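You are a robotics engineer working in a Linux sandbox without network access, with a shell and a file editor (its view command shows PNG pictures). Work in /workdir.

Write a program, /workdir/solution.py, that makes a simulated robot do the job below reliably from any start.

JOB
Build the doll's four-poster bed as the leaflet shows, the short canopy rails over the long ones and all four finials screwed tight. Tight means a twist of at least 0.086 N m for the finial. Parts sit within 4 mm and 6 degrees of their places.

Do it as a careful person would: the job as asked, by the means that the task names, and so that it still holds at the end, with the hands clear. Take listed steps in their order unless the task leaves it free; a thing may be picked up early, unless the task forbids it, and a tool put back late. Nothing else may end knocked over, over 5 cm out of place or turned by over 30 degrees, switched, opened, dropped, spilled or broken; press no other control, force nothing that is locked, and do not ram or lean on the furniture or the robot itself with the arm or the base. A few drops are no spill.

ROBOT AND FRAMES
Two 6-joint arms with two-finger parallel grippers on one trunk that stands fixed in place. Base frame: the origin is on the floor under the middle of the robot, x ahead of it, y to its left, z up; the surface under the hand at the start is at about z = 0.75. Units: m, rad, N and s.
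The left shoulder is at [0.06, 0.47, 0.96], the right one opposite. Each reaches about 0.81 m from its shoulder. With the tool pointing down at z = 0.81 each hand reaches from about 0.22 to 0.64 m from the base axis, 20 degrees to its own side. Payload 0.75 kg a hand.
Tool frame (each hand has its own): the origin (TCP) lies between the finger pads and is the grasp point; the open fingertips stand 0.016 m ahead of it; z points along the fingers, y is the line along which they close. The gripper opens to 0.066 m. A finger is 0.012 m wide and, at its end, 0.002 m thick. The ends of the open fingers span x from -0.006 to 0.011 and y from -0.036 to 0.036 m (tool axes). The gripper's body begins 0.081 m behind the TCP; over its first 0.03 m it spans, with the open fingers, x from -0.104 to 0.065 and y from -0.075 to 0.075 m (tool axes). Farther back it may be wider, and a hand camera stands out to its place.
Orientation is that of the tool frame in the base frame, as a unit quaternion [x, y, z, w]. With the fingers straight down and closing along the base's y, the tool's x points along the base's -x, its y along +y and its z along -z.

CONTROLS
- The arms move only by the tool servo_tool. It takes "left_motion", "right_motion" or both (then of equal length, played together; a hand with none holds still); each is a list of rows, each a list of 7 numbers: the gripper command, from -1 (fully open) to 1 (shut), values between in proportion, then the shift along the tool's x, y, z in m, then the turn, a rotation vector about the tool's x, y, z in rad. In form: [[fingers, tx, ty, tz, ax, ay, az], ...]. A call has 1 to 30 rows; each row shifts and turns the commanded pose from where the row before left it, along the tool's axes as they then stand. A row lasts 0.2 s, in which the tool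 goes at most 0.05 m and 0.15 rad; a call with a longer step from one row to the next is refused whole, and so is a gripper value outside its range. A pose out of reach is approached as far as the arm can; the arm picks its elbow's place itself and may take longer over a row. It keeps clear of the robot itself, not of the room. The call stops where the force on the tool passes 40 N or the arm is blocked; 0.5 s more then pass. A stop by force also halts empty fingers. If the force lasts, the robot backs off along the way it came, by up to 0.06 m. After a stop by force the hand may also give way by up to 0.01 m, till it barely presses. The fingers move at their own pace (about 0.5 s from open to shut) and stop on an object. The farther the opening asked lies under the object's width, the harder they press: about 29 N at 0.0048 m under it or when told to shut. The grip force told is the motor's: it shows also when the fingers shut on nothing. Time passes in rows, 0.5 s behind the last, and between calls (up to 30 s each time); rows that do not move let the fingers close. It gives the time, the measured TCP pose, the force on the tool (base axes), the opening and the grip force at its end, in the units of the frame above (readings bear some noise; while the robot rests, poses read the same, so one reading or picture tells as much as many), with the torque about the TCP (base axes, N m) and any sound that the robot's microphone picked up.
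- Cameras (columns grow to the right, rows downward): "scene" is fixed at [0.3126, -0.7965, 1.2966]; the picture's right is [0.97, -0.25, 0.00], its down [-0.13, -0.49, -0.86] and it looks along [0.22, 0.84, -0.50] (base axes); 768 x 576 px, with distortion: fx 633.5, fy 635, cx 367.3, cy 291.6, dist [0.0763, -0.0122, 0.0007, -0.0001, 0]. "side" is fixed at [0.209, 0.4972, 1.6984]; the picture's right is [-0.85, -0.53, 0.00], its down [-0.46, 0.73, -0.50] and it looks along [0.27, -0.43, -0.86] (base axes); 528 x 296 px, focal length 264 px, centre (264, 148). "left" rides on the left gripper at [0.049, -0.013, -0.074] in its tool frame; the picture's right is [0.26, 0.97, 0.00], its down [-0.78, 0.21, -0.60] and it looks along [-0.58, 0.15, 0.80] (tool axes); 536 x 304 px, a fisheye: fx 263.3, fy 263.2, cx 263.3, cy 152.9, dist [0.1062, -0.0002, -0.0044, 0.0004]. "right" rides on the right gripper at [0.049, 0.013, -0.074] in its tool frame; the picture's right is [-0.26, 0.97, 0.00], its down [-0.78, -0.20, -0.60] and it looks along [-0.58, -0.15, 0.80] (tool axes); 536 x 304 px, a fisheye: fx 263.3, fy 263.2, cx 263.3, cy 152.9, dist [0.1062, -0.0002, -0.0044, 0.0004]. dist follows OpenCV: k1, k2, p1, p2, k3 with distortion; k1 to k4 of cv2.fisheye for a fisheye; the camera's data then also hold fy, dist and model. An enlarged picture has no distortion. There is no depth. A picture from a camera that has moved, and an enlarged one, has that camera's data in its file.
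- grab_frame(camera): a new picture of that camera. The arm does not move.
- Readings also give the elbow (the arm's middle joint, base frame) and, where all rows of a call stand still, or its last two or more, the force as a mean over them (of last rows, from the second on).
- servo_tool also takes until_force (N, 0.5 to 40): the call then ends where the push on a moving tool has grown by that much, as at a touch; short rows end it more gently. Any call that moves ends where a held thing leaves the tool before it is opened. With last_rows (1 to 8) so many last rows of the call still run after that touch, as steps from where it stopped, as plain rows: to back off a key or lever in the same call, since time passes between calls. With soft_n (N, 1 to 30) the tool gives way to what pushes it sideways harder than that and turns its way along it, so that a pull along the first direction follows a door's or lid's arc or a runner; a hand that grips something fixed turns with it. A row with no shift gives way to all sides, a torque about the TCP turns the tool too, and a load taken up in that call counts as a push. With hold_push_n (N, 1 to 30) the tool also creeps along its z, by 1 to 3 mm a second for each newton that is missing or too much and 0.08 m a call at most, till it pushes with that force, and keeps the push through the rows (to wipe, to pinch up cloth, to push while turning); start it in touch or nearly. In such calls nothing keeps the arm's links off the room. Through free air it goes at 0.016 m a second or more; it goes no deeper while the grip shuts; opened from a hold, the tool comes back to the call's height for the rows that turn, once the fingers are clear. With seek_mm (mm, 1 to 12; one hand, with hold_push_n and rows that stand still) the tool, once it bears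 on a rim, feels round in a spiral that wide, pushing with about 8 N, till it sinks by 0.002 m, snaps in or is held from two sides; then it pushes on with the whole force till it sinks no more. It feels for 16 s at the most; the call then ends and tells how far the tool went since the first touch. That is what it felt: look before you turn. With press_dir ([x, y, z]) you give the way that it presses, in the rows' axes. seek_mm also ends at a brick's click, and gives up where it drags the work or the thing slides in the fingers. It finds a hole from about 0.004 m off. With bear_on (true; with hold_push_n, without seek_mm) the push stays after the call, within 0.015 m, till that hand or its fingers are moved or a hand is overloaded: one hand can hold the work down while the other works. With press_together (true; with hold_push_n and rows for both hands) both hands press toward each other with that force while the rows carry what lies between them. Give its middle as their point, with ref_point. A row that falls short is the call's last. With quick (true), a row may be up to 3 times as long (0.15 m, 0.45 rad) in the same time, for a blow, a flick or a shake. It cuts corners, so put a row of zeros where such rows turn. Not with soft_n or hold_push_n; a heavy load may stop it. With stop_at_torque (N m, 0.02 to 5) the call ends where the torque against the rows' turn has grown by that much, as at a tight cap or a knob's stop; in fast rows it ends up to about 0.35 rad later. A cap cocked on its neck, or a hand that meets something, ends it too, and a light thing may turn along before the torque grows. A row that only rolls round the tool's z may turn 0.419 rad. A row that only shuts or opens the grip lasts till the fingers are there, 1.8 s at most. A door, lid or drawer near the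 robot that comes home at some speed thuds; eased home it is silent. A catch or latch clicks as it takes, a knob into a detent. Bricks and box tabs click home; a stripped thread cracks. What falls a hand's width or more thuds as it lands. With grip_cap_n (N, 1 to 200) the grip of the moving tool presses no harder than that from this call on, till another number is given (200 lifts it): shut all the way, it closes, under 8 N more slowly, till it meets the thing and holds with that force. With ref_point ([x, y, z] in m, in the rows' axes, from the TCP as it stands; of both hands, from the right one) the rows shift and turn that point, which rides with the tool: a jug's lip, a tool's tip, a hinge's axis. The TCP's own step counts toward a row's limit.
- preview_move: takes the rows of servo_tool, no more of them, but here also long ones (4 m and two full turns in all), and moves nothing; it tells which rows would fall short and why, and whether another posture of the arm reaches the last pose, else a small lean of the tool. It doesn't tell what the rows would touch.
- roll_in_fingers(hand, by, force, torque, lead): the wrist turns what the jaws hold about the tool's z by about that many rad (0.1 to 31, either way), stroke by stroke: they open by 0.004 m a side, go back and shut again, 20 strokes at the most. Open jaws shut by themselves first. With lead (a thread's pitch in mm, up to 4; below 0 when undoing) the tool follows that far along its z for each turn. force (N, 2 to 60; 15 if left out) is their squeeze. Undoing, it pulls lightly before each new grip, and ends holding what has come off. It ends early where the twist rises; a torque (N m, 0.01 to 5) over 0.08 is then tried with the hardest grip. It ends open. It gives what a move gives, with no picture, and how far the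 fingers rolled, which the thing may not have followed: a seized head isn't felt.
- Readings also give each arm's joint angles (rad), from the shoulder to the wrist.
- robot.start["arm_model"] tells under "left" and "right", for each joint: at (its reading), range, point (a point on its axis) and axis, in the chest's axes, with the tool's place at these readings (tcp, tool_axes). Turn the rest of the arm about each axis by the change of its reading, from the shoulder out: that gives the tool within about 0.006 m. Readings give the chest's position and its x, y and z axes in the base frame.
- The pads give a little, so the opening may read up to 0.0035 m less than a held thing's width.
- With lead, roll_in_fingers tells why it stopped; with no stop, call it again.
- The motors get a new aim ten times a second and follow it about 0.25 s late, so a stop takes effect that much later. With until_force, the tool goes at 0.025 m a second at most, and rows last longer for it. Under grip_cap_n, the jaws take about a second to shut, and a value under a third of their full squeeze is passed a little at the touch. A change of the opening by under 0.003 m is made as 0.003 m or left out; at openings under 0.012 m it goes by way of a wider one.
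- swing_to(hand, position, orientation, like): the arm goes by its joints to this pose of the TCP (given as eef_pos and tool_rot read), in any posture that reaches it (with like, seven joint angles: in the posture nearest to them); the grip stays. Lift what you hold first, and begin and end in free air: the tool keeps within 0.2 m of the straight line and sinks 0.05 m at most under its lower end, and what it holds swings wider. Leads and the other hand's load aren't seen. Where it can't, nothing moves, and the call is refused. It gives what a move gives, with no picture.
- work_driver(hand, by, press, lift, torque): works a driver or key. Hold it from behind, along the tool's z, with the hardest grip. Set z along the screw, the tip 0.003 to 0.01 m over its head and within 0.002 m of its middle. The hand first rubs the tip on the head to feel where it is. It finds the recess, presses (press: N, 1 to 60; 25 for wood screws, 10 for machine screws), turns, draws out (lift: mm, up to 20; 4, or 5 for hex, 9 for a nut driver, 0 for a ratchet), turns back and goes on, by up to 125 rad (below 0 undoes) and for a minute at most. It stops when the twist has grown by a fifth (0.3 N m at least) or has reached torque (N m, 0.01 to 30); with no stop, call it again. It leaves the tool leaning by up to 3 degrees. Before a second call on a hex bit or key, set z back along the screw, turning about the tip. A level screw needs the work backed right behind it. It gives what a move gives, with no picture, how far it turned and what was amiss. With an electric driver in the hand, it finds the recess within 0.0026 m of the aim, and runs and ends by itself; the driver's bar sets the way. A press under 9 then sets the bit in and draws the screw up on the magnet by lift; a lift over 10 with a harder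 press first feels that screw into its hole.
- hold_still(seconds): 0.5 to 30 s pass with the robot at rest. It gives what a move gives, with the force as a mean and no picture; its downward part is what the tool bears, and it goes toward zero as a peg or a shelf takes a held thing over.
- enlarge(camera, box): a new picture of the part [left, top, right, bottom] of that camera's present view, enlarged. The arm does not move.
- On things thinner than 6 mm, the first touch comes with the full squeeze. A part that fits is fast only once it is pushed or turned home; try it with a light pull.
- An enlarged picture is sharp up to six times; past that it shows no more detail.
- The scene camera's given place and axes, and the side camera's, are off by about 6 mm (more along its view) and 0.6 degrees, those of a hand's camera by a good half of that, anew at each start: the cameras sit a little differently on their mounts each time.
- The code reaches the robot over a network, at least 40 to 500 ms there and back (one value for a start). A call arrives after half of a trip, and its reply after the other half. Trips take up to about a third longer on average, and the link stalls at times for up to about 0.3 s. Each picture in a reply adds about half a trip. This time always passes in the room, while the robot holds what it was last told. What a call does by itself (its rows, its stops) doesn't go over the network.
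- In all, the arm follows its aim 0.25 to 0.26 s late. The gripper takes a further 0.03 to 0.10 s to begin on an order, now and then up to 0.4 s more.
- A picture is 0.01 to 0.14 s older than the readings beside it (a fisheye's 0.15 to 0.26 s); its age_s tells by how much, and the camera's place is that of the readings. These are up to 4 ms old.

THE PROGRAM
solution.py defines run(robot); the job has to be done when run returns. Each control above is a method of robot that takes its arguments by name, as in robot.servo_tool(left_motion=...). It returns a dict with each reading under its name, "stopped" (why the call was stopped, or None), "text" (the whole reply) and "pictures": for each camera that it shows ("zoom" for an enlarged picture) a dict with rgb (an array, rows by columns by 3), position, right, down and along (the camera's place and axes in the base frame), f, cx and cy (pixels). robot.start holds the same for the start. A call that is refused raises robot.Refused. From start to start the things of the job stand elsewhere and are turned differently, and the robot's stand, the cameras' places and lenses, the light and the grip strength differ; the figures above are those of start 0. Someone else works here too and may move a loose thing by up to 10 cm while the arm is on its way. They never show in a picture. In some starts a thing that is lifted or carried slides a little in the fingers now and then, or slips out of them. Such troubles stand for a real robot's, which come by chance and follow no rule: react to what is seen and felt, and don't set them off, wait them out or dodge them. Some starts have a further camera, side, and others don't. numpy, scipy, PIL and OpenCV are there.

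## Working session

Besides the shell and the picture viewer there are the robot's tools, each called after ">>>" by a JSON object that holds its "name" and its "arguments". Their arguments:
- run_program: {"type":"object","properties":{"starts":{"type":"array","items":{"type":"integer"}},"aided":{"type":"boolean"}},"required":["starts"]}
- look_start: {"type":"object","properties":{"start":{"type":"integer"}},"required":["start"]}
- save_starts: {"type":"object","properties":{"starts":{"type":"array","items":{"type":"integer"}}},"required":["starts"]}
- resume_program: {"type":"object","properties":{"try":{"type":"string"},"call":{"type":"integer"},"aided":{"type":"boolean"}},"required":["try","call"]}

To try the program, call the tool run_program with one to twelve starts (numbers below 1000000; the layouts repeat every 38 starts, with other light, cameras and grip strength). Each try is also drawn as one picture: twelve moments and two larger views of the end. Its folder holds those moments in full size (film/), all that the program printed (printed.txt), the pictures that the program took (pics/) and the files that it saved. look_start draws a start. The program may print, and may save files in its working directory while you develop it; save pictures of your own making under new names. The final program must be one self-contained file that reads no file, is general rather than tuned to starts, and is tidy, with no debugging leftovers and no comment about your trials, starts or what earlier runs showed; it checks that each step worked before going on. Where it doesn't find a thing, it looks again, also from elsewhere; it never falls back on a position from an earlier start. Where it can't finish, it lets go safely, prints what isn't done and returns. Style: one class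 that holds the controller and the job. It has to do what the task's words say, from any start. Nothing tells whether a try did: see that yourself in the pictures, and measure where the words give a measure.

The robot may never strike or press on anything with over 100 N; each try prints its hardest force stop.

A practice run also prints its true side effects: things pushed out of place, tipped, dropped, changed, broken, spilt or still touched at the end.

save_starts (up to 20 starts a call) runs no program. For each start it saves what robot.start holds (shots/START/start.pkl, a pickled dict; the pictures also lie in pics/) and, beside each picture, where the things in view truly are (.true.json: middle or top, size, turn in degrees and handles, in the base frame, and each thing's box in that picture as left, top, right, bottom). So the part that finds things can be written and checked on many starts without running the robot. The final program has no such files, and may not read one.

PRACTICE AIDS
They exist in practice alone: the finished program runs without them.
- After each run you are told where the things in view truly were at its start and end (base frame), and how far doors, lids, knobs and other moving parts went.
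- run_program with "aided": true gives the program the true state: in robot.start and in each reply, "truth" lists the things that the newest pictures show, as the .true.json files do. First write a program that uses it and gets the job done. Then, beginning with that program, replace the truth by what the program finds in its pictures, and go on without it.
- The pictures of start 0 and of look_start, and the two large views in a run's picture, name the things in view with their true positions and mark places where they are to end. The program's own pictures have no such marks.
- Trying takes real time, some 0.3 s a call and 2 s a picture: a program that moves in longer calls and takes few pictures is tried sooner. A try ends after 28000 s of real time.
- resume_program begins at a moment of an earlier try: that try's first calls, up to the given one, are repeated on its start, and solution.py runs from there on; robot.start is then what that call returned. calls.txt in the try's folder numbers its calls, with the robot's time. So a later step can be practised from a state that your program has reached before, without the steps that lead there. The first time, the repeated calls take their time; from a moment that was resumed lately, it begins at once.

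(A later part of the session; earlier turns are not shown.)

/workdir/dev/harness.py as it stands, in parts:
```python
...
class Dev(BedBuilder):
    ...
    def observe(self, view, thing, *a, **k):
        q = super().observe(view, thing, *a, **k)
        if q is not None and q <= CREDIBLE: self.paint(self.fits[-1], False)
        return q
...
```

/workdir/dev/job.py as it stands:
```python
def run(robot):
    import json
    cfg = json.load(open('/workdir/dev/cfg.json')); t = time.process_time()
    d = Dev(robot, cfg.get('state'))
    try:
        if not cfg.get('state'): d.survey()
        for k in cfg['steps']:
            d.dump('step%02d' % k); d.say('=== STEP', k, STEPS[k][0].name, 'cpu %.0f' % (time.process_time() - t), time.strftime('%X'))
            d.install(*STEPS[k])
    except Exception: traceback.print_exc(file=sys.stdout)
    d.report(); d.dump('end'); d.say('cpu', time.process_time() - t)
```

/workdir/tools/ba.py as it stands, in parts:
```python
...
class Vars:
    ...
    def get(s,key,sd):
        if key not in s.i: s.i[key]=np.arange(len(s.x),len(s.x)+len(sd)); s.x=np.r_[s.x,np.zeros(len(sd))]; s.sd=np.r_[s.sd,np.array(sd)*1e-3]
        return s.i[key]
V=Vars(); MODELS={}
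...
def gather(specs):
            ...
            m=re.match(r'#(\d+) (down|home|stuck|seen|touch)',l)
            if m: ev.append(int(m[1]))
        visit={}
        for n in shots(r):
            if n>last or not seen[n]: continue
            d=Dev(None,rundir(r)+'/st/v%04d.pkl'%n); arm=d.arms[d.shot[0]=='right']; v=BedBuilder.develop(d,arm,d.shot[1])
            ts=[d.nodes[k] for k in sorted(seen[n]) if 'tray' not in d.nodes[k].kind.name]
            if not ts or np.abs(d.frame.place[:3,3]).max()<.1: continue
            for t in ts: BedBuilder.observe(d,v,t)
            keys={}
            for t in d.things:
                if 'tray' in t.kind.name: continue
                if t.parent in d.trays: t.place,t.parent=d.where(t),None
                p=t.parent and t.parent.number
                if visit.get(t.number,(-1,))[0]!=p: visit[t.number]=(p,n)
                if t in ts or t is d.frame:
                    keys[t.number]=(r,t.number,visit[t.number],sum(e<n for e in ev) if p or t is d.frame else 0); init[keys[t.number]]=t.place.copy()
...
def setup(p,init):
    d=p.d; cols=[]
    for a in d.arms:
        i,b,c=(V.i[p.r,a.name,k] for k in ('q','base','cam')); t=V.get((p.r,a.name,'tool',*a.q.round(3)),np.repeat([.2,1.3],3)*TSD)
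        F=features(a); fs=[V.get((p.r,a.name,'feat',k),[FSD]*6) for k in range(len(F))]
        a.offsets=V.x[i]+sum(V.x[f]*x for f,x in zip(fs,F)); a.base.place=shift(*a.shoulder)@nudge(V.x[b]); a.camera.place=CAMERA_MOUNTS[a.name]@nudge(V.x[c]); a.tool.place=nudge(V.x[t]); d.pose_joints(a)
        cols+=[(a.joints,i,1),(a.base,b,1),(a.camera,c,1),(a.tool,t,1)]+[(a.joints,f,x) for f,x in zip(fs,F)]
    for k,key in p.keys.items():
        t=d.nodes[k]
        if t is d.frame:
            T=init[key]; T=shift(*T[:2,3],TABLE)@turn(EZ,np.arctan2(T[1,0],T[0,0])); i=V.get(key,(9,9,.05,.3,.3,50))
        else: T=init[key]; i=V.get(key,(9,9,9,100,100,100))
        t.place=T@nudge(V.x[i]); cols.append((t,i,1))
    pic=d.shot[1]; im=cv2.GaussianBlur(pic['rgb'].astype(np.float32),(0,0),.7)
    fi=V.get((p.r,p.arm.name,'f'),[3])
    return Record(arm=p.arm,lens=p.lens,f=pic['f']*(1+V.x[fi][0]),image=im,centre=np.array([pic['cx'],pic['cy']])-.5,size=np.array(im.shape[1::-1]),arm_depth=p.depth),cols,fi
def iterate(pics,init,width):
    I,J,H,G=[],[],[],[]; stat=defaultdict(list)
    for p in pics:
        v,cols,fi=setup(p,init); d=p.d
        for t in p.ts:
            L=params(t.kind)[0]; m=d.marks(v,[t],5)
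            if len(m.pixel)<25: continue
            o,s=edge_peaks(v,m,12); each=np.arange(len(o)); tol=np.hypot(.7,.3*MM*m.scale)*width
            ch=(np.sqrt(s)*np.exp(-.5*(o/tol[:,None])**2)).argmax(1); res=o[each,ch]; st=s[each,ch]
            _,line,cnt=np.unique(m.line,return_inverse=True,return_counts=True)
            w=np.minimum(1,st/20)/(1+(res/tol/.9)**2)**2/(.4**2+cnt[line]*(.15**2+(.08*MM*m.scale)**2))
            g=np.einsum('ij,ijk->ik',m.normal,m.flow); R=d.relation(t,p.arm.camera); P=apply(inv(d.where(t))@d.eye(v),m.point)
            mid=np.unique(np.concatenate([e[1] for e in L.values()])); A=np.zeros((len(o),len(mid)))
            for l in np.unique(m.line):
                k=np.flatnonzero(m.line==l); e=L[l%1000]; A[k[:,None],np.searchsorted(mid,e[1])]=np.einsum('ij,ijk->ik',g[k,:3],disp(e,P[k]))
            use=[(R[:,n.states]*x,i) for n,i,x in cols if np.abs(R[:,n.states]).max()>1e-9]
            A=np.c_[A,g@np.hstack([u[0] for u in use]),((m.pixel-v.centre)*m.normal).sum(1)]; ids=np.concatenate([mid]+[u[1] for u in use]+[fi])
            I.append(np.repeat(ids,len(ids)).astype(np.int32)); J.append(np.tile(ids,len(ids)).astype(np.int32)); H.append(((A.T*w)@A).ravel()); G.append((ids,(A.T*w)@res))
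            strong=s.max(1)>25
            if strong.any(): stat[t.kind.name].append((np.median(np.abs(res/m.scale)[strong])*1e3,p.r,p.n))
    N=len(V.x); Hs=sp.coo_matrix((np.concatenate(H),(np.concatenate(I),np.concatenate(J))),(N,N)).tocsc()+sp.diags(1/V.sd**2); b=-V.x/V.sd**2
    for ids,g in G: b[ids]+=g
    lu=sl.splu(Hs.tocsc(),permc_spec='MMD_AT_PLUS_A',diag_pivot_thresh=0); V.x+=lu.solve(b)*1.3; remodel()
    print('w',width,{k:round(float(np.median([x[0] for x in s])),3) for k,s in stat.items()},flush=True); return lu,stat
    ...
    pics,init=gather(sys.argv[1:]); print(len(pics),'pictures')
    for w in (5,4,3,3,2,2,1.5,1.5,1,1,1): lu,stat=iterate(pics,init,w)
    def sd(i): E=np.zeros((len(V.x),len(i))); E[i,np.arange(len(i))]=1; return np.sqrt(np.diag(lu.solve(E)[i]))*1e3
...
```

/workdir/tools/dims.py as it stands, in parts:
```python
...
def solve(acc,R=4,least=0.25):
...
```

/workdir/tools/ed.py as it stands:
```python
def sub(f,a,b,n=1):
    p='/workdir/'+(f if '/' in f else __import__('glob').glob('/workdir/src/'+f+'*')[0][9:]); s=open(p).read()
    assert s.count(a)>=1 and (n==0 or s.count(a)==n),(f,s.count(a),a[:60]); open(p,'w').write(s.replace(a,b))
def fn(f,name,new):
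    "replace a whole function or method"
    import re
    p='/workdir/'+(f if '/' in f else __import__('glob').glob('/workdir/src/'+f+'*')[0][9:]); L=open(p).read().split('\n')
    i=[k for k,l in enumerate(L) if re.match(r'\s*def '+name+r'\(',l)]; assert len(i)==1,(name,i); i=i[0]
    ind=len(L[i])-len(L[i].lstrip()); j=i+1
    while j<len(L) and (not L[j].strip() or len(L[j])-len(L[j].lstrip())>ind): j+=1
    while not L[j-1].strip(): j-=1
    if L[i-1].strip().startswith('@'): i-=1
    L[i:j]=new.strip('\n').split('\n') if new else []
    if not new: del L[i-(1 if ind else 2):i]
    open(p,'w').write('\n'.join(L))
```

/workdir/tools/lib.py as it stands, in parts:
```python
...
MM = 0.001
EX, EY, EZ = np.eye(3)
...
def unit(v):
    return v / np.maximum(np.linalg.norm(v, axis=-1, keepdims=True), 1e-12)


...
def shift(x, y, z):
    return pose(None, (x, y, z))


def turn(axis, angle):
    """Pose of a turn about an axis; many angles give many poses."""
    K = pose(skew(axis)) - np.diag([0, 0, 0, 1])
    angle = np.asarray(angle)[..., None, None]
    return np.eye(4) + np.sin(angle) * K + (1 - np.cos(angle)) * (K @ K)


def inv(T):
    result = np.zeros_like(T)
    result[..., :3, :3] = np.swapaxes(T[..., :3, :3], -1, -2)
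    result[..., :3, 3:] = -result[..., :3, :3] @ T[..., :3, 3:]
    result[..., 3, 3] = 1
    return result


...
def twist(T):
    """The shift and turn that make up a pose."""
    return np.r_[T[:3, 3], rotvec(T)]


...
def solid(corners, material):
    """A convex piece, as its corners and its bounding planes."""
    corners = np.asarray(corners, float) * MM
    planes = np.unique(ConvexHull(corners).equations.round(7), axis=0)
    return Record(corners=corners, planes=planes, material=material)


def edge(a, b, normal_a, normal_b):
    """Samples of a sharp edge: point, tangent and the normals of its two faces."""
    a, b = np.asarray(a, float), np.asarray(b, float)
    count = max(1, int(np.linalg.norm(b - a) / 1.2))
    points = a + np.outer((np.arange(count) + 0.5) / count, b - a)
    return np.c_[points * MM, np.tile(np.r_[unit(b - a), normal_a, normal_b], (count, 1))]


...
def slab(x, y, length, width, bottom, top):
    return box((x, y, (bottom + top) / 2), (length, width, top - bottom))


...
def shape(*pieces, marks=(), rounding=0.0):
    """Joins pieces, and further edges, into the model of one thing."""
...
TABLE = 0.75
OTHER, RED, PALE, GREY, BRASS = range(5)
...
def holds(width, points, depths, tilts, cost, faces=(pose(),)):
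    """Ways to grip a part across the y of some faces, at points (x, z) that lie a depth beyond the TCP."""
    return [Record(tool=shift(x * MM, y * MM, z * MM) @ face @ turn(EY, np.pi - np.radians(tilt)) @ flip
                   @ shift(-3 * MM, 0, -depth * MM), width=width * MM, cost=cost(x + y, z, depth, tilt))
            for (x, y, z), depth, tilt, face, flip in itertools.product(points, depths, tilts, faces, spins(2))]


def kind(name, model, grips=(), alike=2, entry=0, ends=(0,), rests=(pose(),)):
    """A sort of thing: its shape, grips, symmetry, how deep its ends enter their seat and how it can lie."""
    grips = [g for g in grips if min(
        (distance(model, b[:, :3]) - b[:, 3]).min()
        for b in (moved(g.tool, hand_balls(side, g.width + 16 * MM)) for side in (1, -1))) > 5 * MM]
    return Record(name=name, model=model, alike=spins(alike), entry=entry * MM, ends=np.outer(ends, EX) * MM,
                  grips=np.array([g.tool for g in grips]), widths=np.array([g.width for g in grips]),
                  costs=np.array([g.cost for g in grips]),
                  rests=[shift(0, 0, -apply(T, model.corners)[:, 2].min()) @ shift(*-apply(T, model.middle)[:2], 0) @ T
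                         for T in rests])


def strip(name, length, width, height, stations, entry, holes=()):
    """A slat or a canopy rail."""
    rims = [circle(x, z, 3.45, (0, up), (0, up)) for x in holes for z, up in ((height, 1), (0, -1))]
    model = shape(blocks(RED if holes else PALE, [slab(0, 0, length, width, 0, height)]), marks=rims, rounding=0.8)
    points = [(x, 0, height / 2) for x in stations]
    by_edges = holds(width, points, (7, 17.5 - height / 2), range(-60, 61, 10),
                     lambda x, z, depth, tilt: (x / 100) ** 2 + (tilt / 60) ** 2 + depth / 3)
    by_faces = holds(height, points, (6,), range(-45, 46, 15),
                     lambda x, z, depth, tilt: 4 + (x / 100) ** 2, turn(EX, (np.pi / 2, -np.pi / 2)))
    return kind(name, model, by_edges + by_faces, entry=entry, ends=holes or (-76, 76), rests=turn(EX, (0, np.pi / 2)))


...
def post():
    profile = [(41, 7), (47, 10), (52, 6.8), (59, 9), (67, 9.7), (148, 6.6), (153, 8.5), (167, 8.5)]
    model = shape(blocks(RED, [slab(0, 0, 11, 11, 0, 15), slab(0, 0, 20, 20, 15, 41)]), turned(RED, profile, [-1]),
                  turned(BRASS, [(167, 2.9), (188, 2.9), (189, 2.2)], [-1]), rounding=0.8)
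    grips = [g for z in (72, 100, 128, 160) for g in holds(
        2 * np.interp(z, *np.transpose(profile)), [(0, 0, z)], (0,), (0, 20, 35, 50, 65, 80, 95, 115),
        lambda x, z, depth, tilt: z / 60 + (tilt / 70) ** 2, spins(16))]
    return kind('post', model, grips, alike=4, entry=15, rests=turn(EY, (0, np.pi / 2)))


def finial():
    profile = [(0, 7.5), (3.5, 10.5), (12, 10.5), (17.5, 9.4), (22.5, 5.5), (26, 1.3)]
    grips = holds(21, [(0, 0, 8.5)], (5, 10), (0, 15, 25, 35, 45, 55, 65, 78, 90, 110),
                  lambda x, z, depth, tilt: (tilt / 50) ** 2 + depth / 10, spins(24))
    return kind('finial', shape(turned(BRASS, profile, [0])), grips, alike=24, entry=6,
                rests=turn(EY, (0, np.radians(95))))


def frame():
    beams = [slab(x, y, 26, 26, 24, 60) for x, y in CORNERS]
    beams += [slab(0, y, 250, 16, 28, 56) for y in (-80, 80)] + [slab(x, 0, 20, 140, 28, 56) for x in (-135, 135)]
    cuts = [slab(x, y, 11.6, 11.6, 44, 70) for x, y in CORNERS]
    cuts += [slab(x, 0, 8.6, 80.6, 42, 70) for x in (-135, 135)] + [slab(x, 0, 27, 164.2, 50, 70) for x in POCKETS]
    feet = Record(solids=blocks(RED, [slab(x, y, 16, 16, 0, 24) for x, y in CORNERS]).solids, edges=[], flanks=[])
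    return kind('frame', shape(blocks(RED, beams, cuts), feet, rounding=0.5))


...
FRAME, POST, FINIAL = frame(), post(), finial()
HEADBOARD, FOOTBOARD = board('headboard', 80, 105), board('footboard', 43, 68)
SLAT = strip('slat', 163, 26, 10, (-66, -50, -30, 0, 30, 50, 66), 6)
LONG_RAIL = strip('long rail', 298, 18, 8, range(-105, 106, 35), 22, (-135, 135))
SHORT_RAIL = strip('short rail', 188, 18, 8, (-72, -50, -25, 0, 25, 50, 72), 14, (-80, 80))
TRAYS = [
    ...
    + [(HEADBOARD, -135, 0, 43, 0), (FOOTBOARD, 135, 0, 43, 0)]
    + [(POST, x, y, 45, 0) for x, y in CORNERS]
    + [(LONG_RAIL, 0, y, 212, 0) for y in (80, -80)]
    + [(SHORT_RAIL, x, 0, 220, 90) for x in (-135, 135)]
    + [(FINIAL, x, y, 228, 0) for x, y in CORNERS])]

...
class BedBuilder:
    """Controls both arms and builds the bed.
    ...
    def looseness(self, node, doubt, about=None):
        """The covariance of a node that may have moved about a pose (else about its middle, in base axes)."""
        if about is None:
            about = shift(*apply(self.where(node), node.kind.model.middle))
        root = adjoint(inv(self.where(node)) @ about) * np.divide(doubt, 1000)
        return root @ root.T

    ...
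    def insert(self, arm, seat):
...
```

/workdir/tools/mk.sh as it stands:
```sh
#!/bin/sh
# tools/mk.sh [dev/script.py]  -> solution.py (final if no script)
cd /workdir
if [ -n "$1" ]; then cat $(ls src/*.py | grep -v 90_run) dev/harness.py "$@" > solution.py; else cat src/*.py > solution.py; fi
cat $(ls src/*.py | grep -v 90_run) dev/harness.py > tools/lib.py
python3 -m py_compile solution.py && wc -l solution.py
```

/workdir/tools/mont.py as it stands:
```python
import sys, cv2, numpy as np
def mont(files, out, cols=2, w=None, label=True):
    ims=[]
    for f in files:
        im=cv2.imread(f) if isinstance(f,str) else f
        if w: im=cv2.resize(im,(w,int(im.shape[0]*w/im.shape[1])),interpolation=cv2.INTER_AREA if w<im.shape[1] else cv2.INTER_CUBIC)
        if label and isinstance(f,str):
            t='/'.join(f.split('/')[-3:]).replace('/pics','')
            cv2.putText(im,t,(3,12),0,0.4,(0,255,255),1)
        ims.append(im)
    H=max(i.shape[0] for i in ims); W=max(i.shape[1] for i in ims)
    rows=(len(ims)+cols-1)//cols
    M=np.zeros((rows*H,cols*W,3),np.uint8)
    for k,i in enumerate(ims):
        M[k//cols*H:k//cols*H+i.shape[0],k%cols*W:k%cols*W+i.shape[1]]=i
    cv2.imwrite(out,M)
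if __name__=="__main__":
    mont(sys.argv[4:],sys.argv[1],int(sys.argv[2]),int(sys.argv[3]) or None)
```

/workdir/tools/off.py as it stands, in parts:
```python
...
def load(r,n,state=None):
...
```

View /workdir/tmp/a.png

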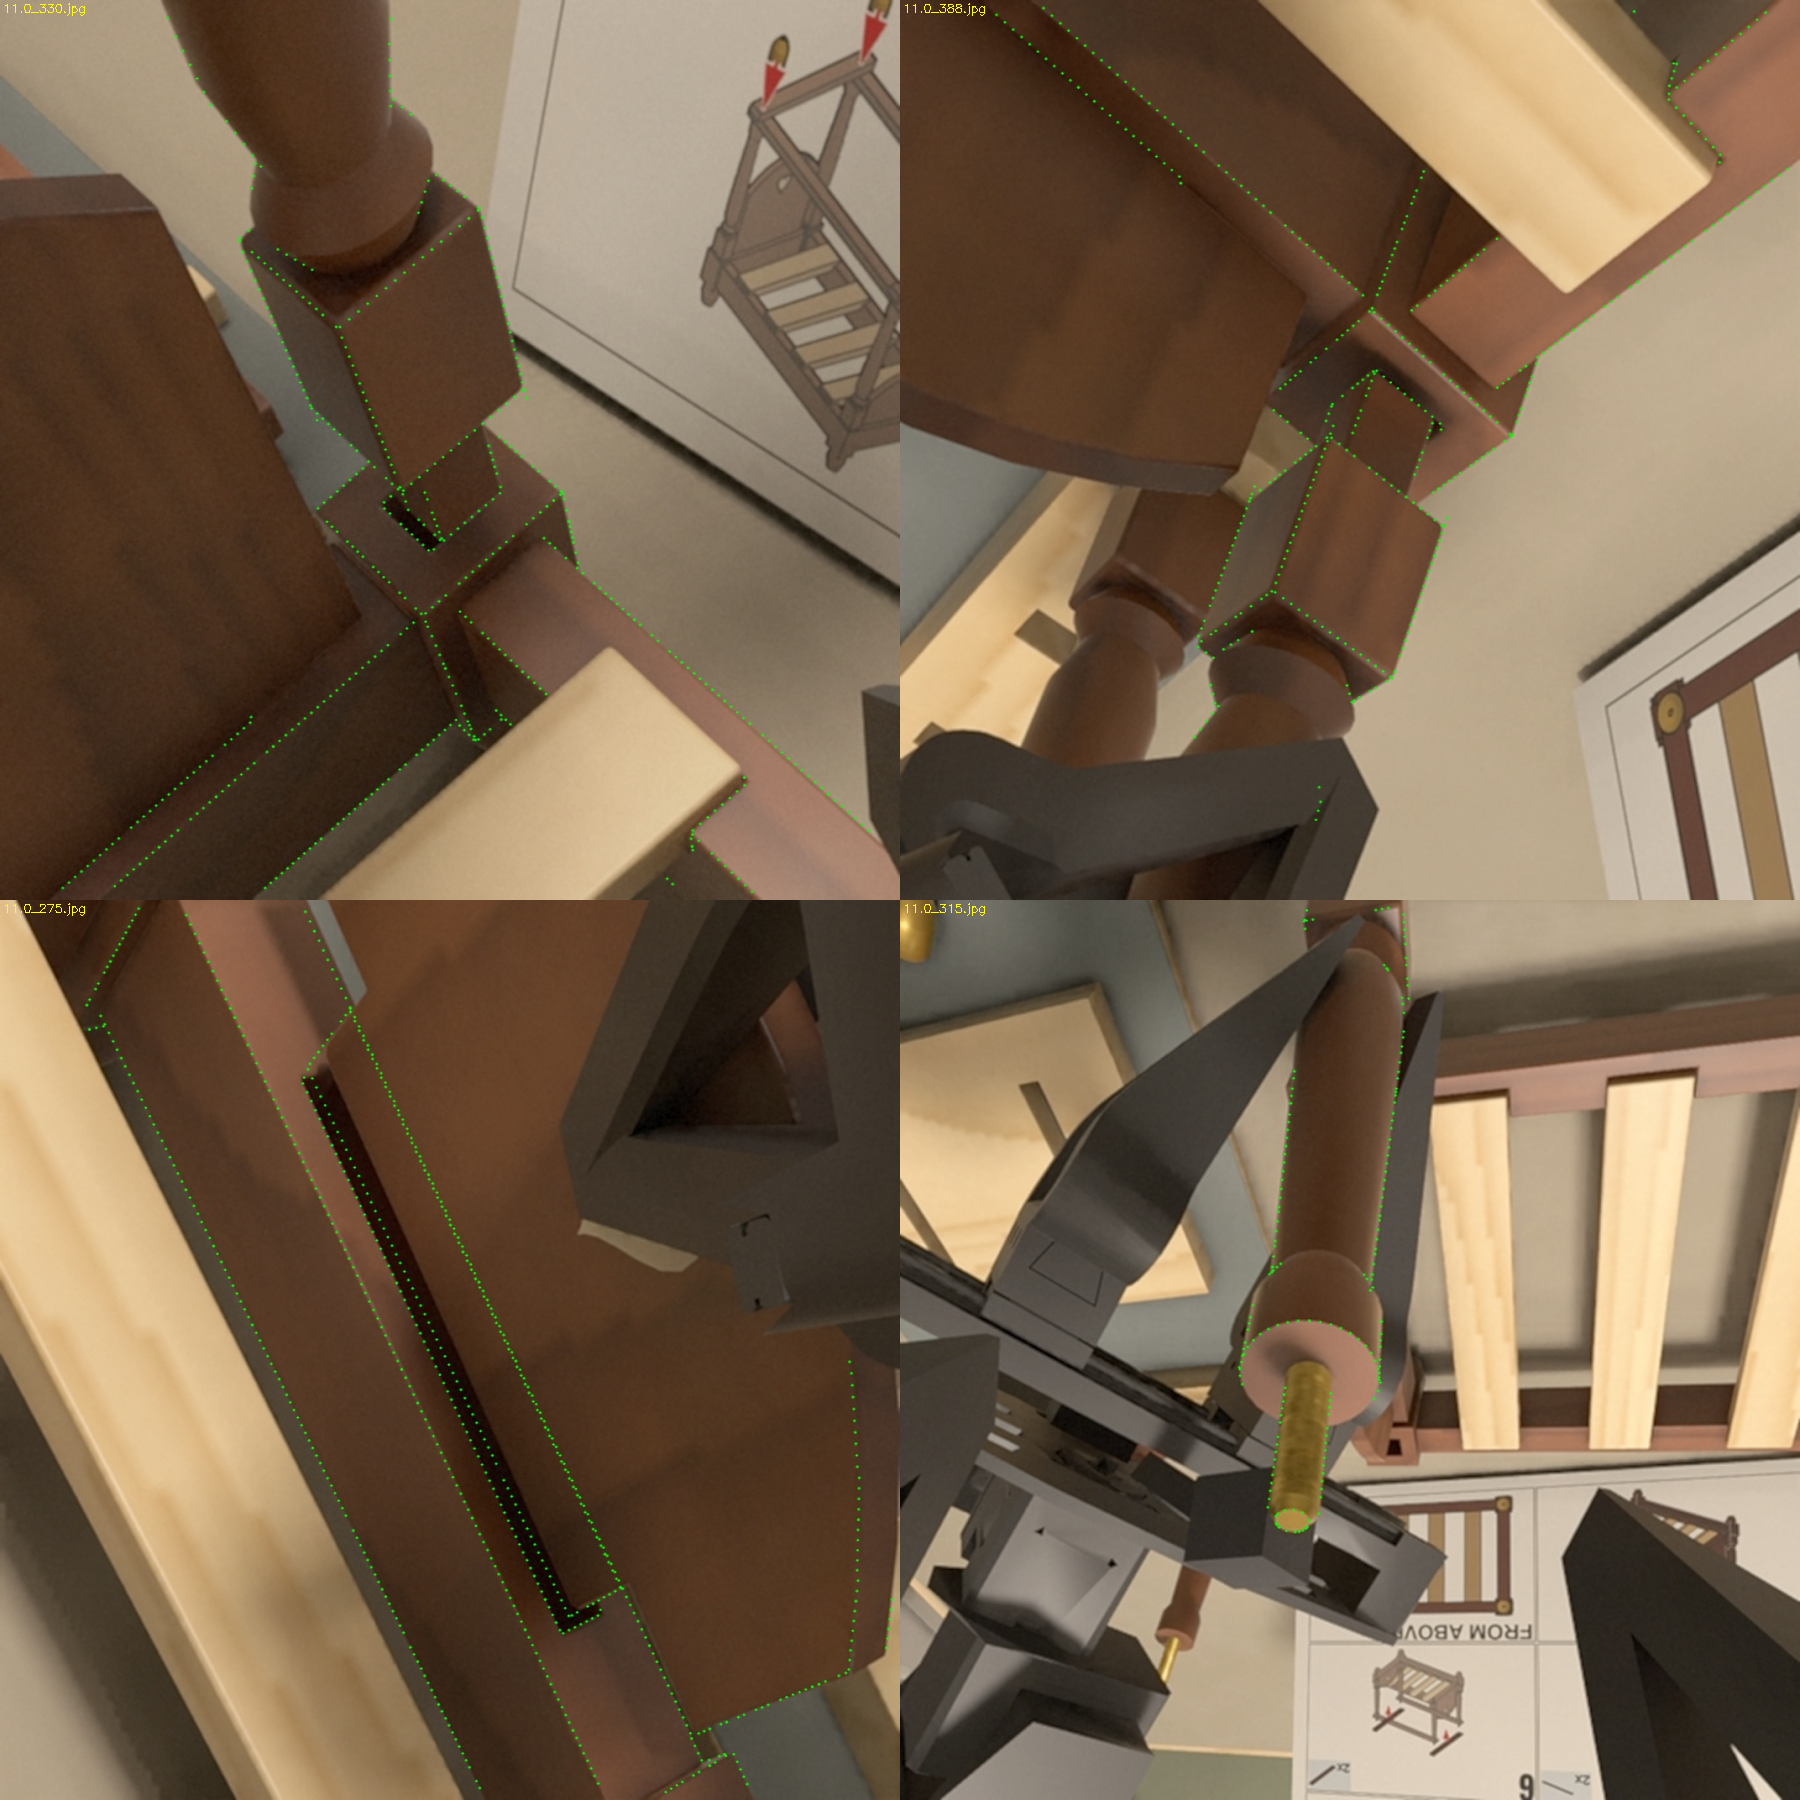

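```bash
cd /workdir && grep -h "board" runs/011_start0/log.txt runs/011_start9/log.txt | awk -F'[# ]' '$2>100' | grep -E "see|REJ" | tr -s ' ' | cut -d' ' -f1-8 | tr '\n' ';'; python3 - <<'EOF'
import json
for t in json.load(open('/workdir/shots/0/pics/000_scene.true.json')): 
    if 'board' in t['name']: print(t)
EOF
cd tmp/off/ba; python3 /workdir/tools/mont.py /workdir/tmp/a.png 3 640 11.0_250.jpg 11.0_252.jpg 11.0_244.jpg 11.0_245.jpg 11.0_273.jpg 11.0_259.jpg
```

```text
#226 see r headboard 22 n260 q0.76 s1.6;#232 see r headboard 22 n100 q0.82 s1.1;#237 see l headboard 22 n166 q0.91 s2.5;#244 see r headboard 22 n148 q0.92 s2.0;#245 see l headboard 22 n101 q0.89 s0.8;#248 see l headboard 22 n161 q0.88 s2.5;#250 see r headboard 22 n273 q0.68 s1.5;#252 see r headboard 22 n274 q0.70 s1.7;#253 see l headboard 22 n183 q0.88 s1.0;#256 REJ r headboard 22 n190 q0.54 s0.2;#259 see r headboard 22 n189 q0.66 s0.7;#260 see l headboard 22 n139 q0.99 s1.1;#263 see r footboard 23 n231 q0.62 s1.6;#269 see r footboard 23 n150 q0.56 s2.9;#271 see r footboard 23 n203 q0.74 s1.4;#273 REJ l footboard 23 n334 q0.48 s1.7;#275 REJ l footboard 23 n291 q0.45 s2.1;#276 see r footboard 23 n204 q0.78 s1.1;#278 REJ l footboard 23 n276 q0.19 s1.7;#281 see l footboard 23 n293 q0.52 s2.5;#282 see r footboard 23 n187 q0.78 s0.9;#284 REJ l footboard 23 n318 q0.47 s1.4;#287 see l footboard 23 n318 q0.56 s3.5;#288 see r footboard 23 n187 q0.82 s1.4;#290 REJ l footboard 23 n300 q0.33 s1.5;#293 REJ l footboard 23 n313 q0.37 s2.6;#294 see r footboard 23 n189 q0.81 s1.8;#296 REJ l footboard 23 n296 q0.34 s1.3;#299 see l footboard 23 n217 q0.57 s1.4;#302 see l footboard 23 n290 q0.73 s1.0;#303 see r footboard 23 n151 q0.99 s1.0;#214 see r headboard 22 n113 q0.96 s1.0;#219 see r headboard 22 n164 q0.64 s0.7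;#223 see l headboard 22 n107 q0.95 s1.7;#229 see r headboard 22 n147 q0.80 s1.4;#230 see l headboard 22 n103 q0.93 s3.1;#233 see l headboard 22 n95 q0.98 s1.8;#235 see r headboard 22 n243 q0.78 s1.7;#237 see r headboard 22 n232 q0.82 s2.8;#238 REJ l headboard 22 n140 q0.49 s2.3;#245 see l headboard 22 n233 q0.91 s2.3;#247 see r footboard 23 n189 q0.91 s1.1;#252 see r footboard 23 n129 q0.86 s0.4;#254 see r footboard 23 n182 q0.83 s1.5;#256 REJ l footboard 23 n396 q0.46 s2.2;#258 REJ l footboard 23 n363 q0.46 s2.3;#259 see r footboard 23 n188 q0.82 s1.0;#261 REJ l footboard 23 n454 q0.37 s4.8;#264 see l footboard 23 n316 q0.66 s1.9;#265 see r footboard 23 n197 q0.87 s1.7;#267 REJ l footboard 23 n293 q0.47 s1.8;#270 see l footboard 23 n252 q0.64 s1.8;#271 see r footboard 23 n176 q0.75 s3.5;#274 REJ l footboard 23 n351 q0.35 s4.6;#277 see l footboard 23 n277 q0.87 s2.4;#278 see r footboard 23 n220 q0.92 s3.0;Traceback (most recent call last):
  File "<stdin>", line 3, in <module>
TypeError: string indices must be integers, not 'str'
```

View /workdir/tmp/a.png

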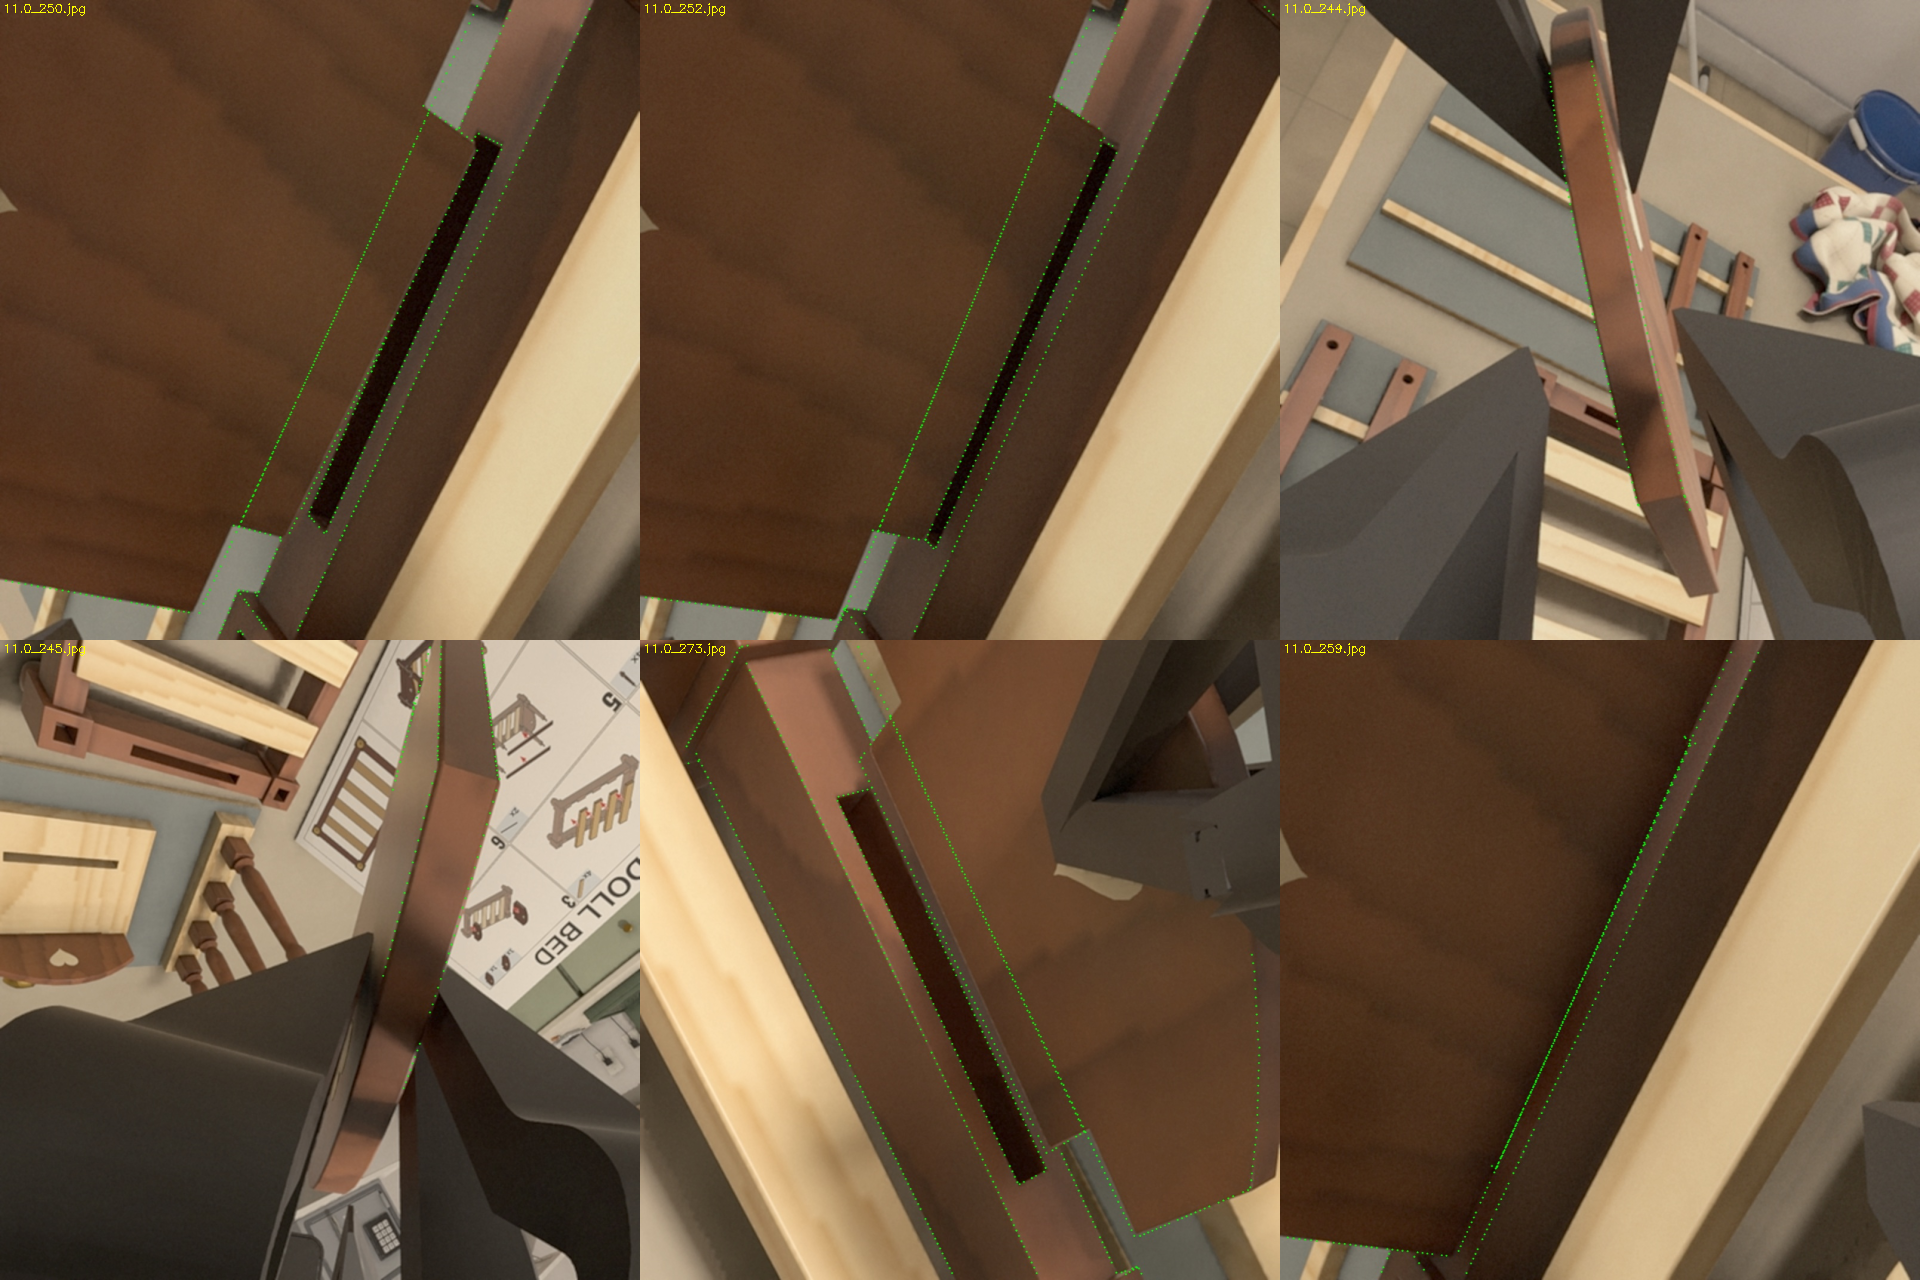

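```bash
cd /workdir && python3 - <<'EOF'
import sys; sys.path.insert(0,'tools')
from ed import *
fn('10','plate','''
def plate(material, contour, thickness, pieces=(slice(None),)):
    """A board: its contour runs anticlockwise in y and z and falls into convex pieces; its thickness lies along x."""
    ring, half = np.array([(0, y, z) for y, z in contour], float), EX * thickness / 2
    normals = unit(np.cross(np.roll(ring, -1, 0) - ring, EX))
    edges = [edge(a + side * half, b + side * half, normal, side * EX)
             for a, b, normal in zip(ring, np.roll(ring, -1, 0), normals) for side in (1, -1)]
    edges += [edge(a - half, a + half, before, after)
              for a, before, after in zip(ring, np.roll(normals, 1, 0), normals)
              if before @ after < 0.8 and np.cross(before, after)[0] > 0]
    return Record(solids=[solid(np.r_[ring[k] + half, ring[k] - half], material) for k in pieces], edges=edges, flanks=[])
''')
fn('20','board','''
def board(name, height):
    """A headboard or footboard."""
    def arch(y):
        return height - 89.4 + np.sqrt(89.4 ** 2 - y ** 2)
    tongue = [(-40, 13), (-40, 0), (40, 0), (40, 13)]
    panel = [(62, 13)] + [(y, arch(y)) for y in np.linspace(62, -62, 15)] + [(-62, 13)]
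    model = shape(plate(RED, tongue + panel, 8, (slice(4), slice(4, None))), rounding=0.8)
    points = [(0, y, arch(y) - 18) for y in (-44, -22, 0, 22, 44)]
    grips = holds(8, points, (0,), range(-90, 91, 15),
                  lambda x, z, depth, tilt: (x / 30) ** 2 + (tilt / 60) ** 2, [turn(EZ, np.pi / 2)])
    return kind(name, model, grips, entry=13, ends=np.outer((-40, 40), EY), rests=turn(EY, (0, np.pi / 2)))
''')
sub('20',"entry=0, ends=(0,),","entry=0, ends=((0, 0, 0),),")
sub('20',"ends=np.outer(ends, EX) * MM","ends=np.array(ends) * MM")
sub('20',"ends=holes or (-76, 76), rests=","ends=np.outer(holes or (-76, 76), EX),\n                rests=")
sub('20',"board('headboard', 80, 105), board('footboard', 43, 68)","board('headboard', 105), board('footboard', 68)")
sub('20',"[(41, 7), (47, 10), (52, 6.8), (59, 9), (67, 9.7), (148, 6.6), (153, 8.5), (167, 8.5)]","[(42, 7), (47, 10), (52, 7), (59, 9), (67, 10), (147, 7), (152, 9), (165, 9)]")
sub('20',"slab(0, 0, 11, 11, 0, 15), slab(0, 0, 20, 20, 15, 41)","slab(0, 0, 11, 11, 0, 17), slab(0, 0, 20, 20, 17, 42)")
sub('20',"[(167, 2.9), (188, 2.9), (189, 2.2)]","[(165, 2.9), (188, 2.9), (189, 2)]")
sub('20',"alike=4, entry=15","alike=4, entry=17")
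sub('20',"(72, 100, 128, 160)","(72, 100, 128, 158)")
sub('20',"x, y, 45, 0","x, y, 43, 0"); sub('20',"y, 212, 0","y, 208, 0"); sub('20',"0, 220, 90","0, 216, 90"); sub('20',"y, 228, 0","y, 224, 0")
sub('20',"35), 22, (-135","35), 24, (-135"); sub('20',"72), 14, (-80","72), 16, (-80"); sub('20',"alike=24, entry=6","alike=24, entry=8")
sub('20',"11.6, 11.6, 44, 70","11.4, 11.4, 42, 70"); sub('20',"8.6, 80.6","8.4, 80.4")
sub('tools/ba.py',"T=init[key]; T=shift(*T[:2,3],TABLE)@turn(EZ,np.arctan2(T[1,0],T[0,0])); i=V.get(key,(9,9,.05,.3,.3,50))",
 "T=init[key]; T=shift(*T[:2,3],TABLE)@turn(EZ,np.arctan2(T[1,0],T[0,0])); new=key not in V.i; i=V.get(key,(9,9,.05,.3,.3,50))\n            if new: V.x[i]=twist(inv(T)@init[key])")
sub('tools/ba.py',"(5,4,3,3,2,2,1.5,1.5,1,1,1)","(6,5,4,3,3,2,2,1.5,1.5,1)")
sub('tools/ba.py',"V.x+=lu.solve(b)*1.3","V.x+=lu.solve(b)*1.15")
sub('tools/ba.py',"for t in ts: BedBuilder.observe(d,v,t)","for t in ts: BedBuilder.observe(d,v,t,d.looseness(t,(3,3,3,50,50,50)) if 'board' in t.kind.name else None)")
EOF
tools/mk.sh dev/job.py; cat > tools/bashow.sh <<'EOF'
grep -E "$1" /workdir/tmp/ba.txt | tr -s ' ' | sed 's/ face//; s/ \[[^[]*\]$//' | awk '{k=$1; if ($1=="long"||$1=="short") {$2=""}; $1=""; if (k!=p) printf "\n%s:", k; p=k; printf "%s;", $0}' | tr -s ' ' | sed 's/\[ /[/g; s/ \]/]/g'
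EOF
FSD=0.01 TSD=0.7 python3 tools/ba.py 11.0:500 11.9 | tail -4; sh tools/bashow.sh "board|post|slat"
```

```text
1471 solution.py
w 1.5 {'frame': 0.069, 'slat': 0.091, 'short rail': 0.189, 'long rail': 0.138, 'headboard': 0.148, 'footboard': 0.056, 'post': 0.165}
w 1 {'frame': 0.069, 'slat': 0.092, 'short rail': 0.188, 'long rail': 0.136, 'headboard': 0.149, 'footboard': 0.06, 'post': 0.163}
tool rms [0.08 0.1  0.09 0.56 0.55 0.41] 284
{'frame': [(0.94, '11.0', 58), (2.28, '11.0', 38), (2.34, '11.0', 41)], 'slat': [(0.75, '11.0', 120), (0.77, '11.9', 200), (1.1, '11.9', 201)], 'short rail': [(0.59, '11.0', 38), (0.75, '11.0', 64), (0.77, '11.0', 64)], 'long rail': [(0.58, '11.9', 36), (0.61, '11.0', 67), (0.85, '11.0', 478)], 'headboard': [(0.41, '11.0', 49), (0.48, '11.0', 44), (1.07, '11.9', 237)], 'footboard': [(0.47, '11.0', 44), (0.64, '11.0', 273), (1.21, '11.0', 275)], 'post': [(1.02, '11.0', 49), (1.07, '11.9', 418), (1.35, '11.0', 412)]}

footboard: 0 -1 0 40 [0.12]; 0 0 -1 0 [0.31]; 0 1 0 40 [0.18]; 0 0 -1 -13 [0.21]; 0 1 0 62 [-0.21]; 0 0.65 0.76 72.9 [0.64]; 0 0.55 0.84 71.3 [-0.02]; 0 0.45 0.89 70.1 [-0.44]; 0 0.35 0.94 69.2 [-0.19]; 0 0.25 0.97 68.6 [0.07]; 0 0.15 0.99 68.1 [0.28]; 0 0.05 1 67.9 [0.36]; 0 -0.05 1 67.9 [0.35]; 0 -0.15 0.99 68.1 [0.19]; 0 -0.25 0.97 68.6 [-0.01]; 0 -0.35 0.94 69.2 [-0.27]; 0 -0.45 0.89 70.1 [-0.31]; 0 -0.55 0.84 71.3 [-0.3]; 0 -0.65 0.76 72.9 [0.35]; 0 -1 0 62 [0.07];
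headboard: 0 -1 0 40 [0.18]; 0 0 -1 0 [0.1]; 0 1 0 40 [-0.39]; 0 0 -1 -13 [-0.11]; 0 1 0 62 [-0.15]; 0 0.65 0.76 101.1 [0.7]; 0 0.55 0.84 102.3 [-0.02]; 0 0.45 0.89 103.2 [-0.33]; 0 0.35 0.94 103.9 [-0.27]; 0 0.25 0.97 104.4 [-0.04]; 0 0.15 0.99 104.7 [0.08]; 0 0.05 1 104.9 [0.14]; 0 -0.05 1 104.9 [0.22]; 0 -0.15 0.99 104.7 [0.09]; 0 -0.25 0.97 104.4 [-0.12]; 0 -0.35 0.94 103.9 [-0.26]; 0 -0.45 0.89 103.2 [-0.27]; 0 -0.55 0.84 102.3 [-0.14]; 0 -0.65 0.76 101.1 [0.31]; 0 -1 0 62 [-0.4];
post: circle r,z 0 9 165 [0.11 0.42]; circle r,z 0 2 189 [-0.04 0.04]; 0 -1 0 10 [-0.01]; 0 0 -1 -17 [-0.16]; 0 0 1 42 [0.08]; 0 -1 0 5.5 [-0.14]; 0 0 -1 0 [0.16]; 0 1 0 5.5 [-0.09]; 0 1 0 10 [-0.14]; -1 0 0 5.5 [-0.2]; 1 0 0 5.5 [-0.01]; -1 0 0 10 [-0.15]; 1 0 0 10 [-0.18]; flank 42 7 47 10 [-0.04 -0.06]; flank 47 10 52 7 [-0.08 0.07]; flank 52 7 59 9 [-0.05 -0.24]; flank 59 9 67 10 [0.21 -0.1]; flank 67 10 147 7 [-0.13 -0.04]; flank 147 7 152 9 [-0.11 -1.21]; flank 152 9 165 9 [-0.33 -0.08]; flank 165 2.9 188 2.9 [-0.04 0.04];
```

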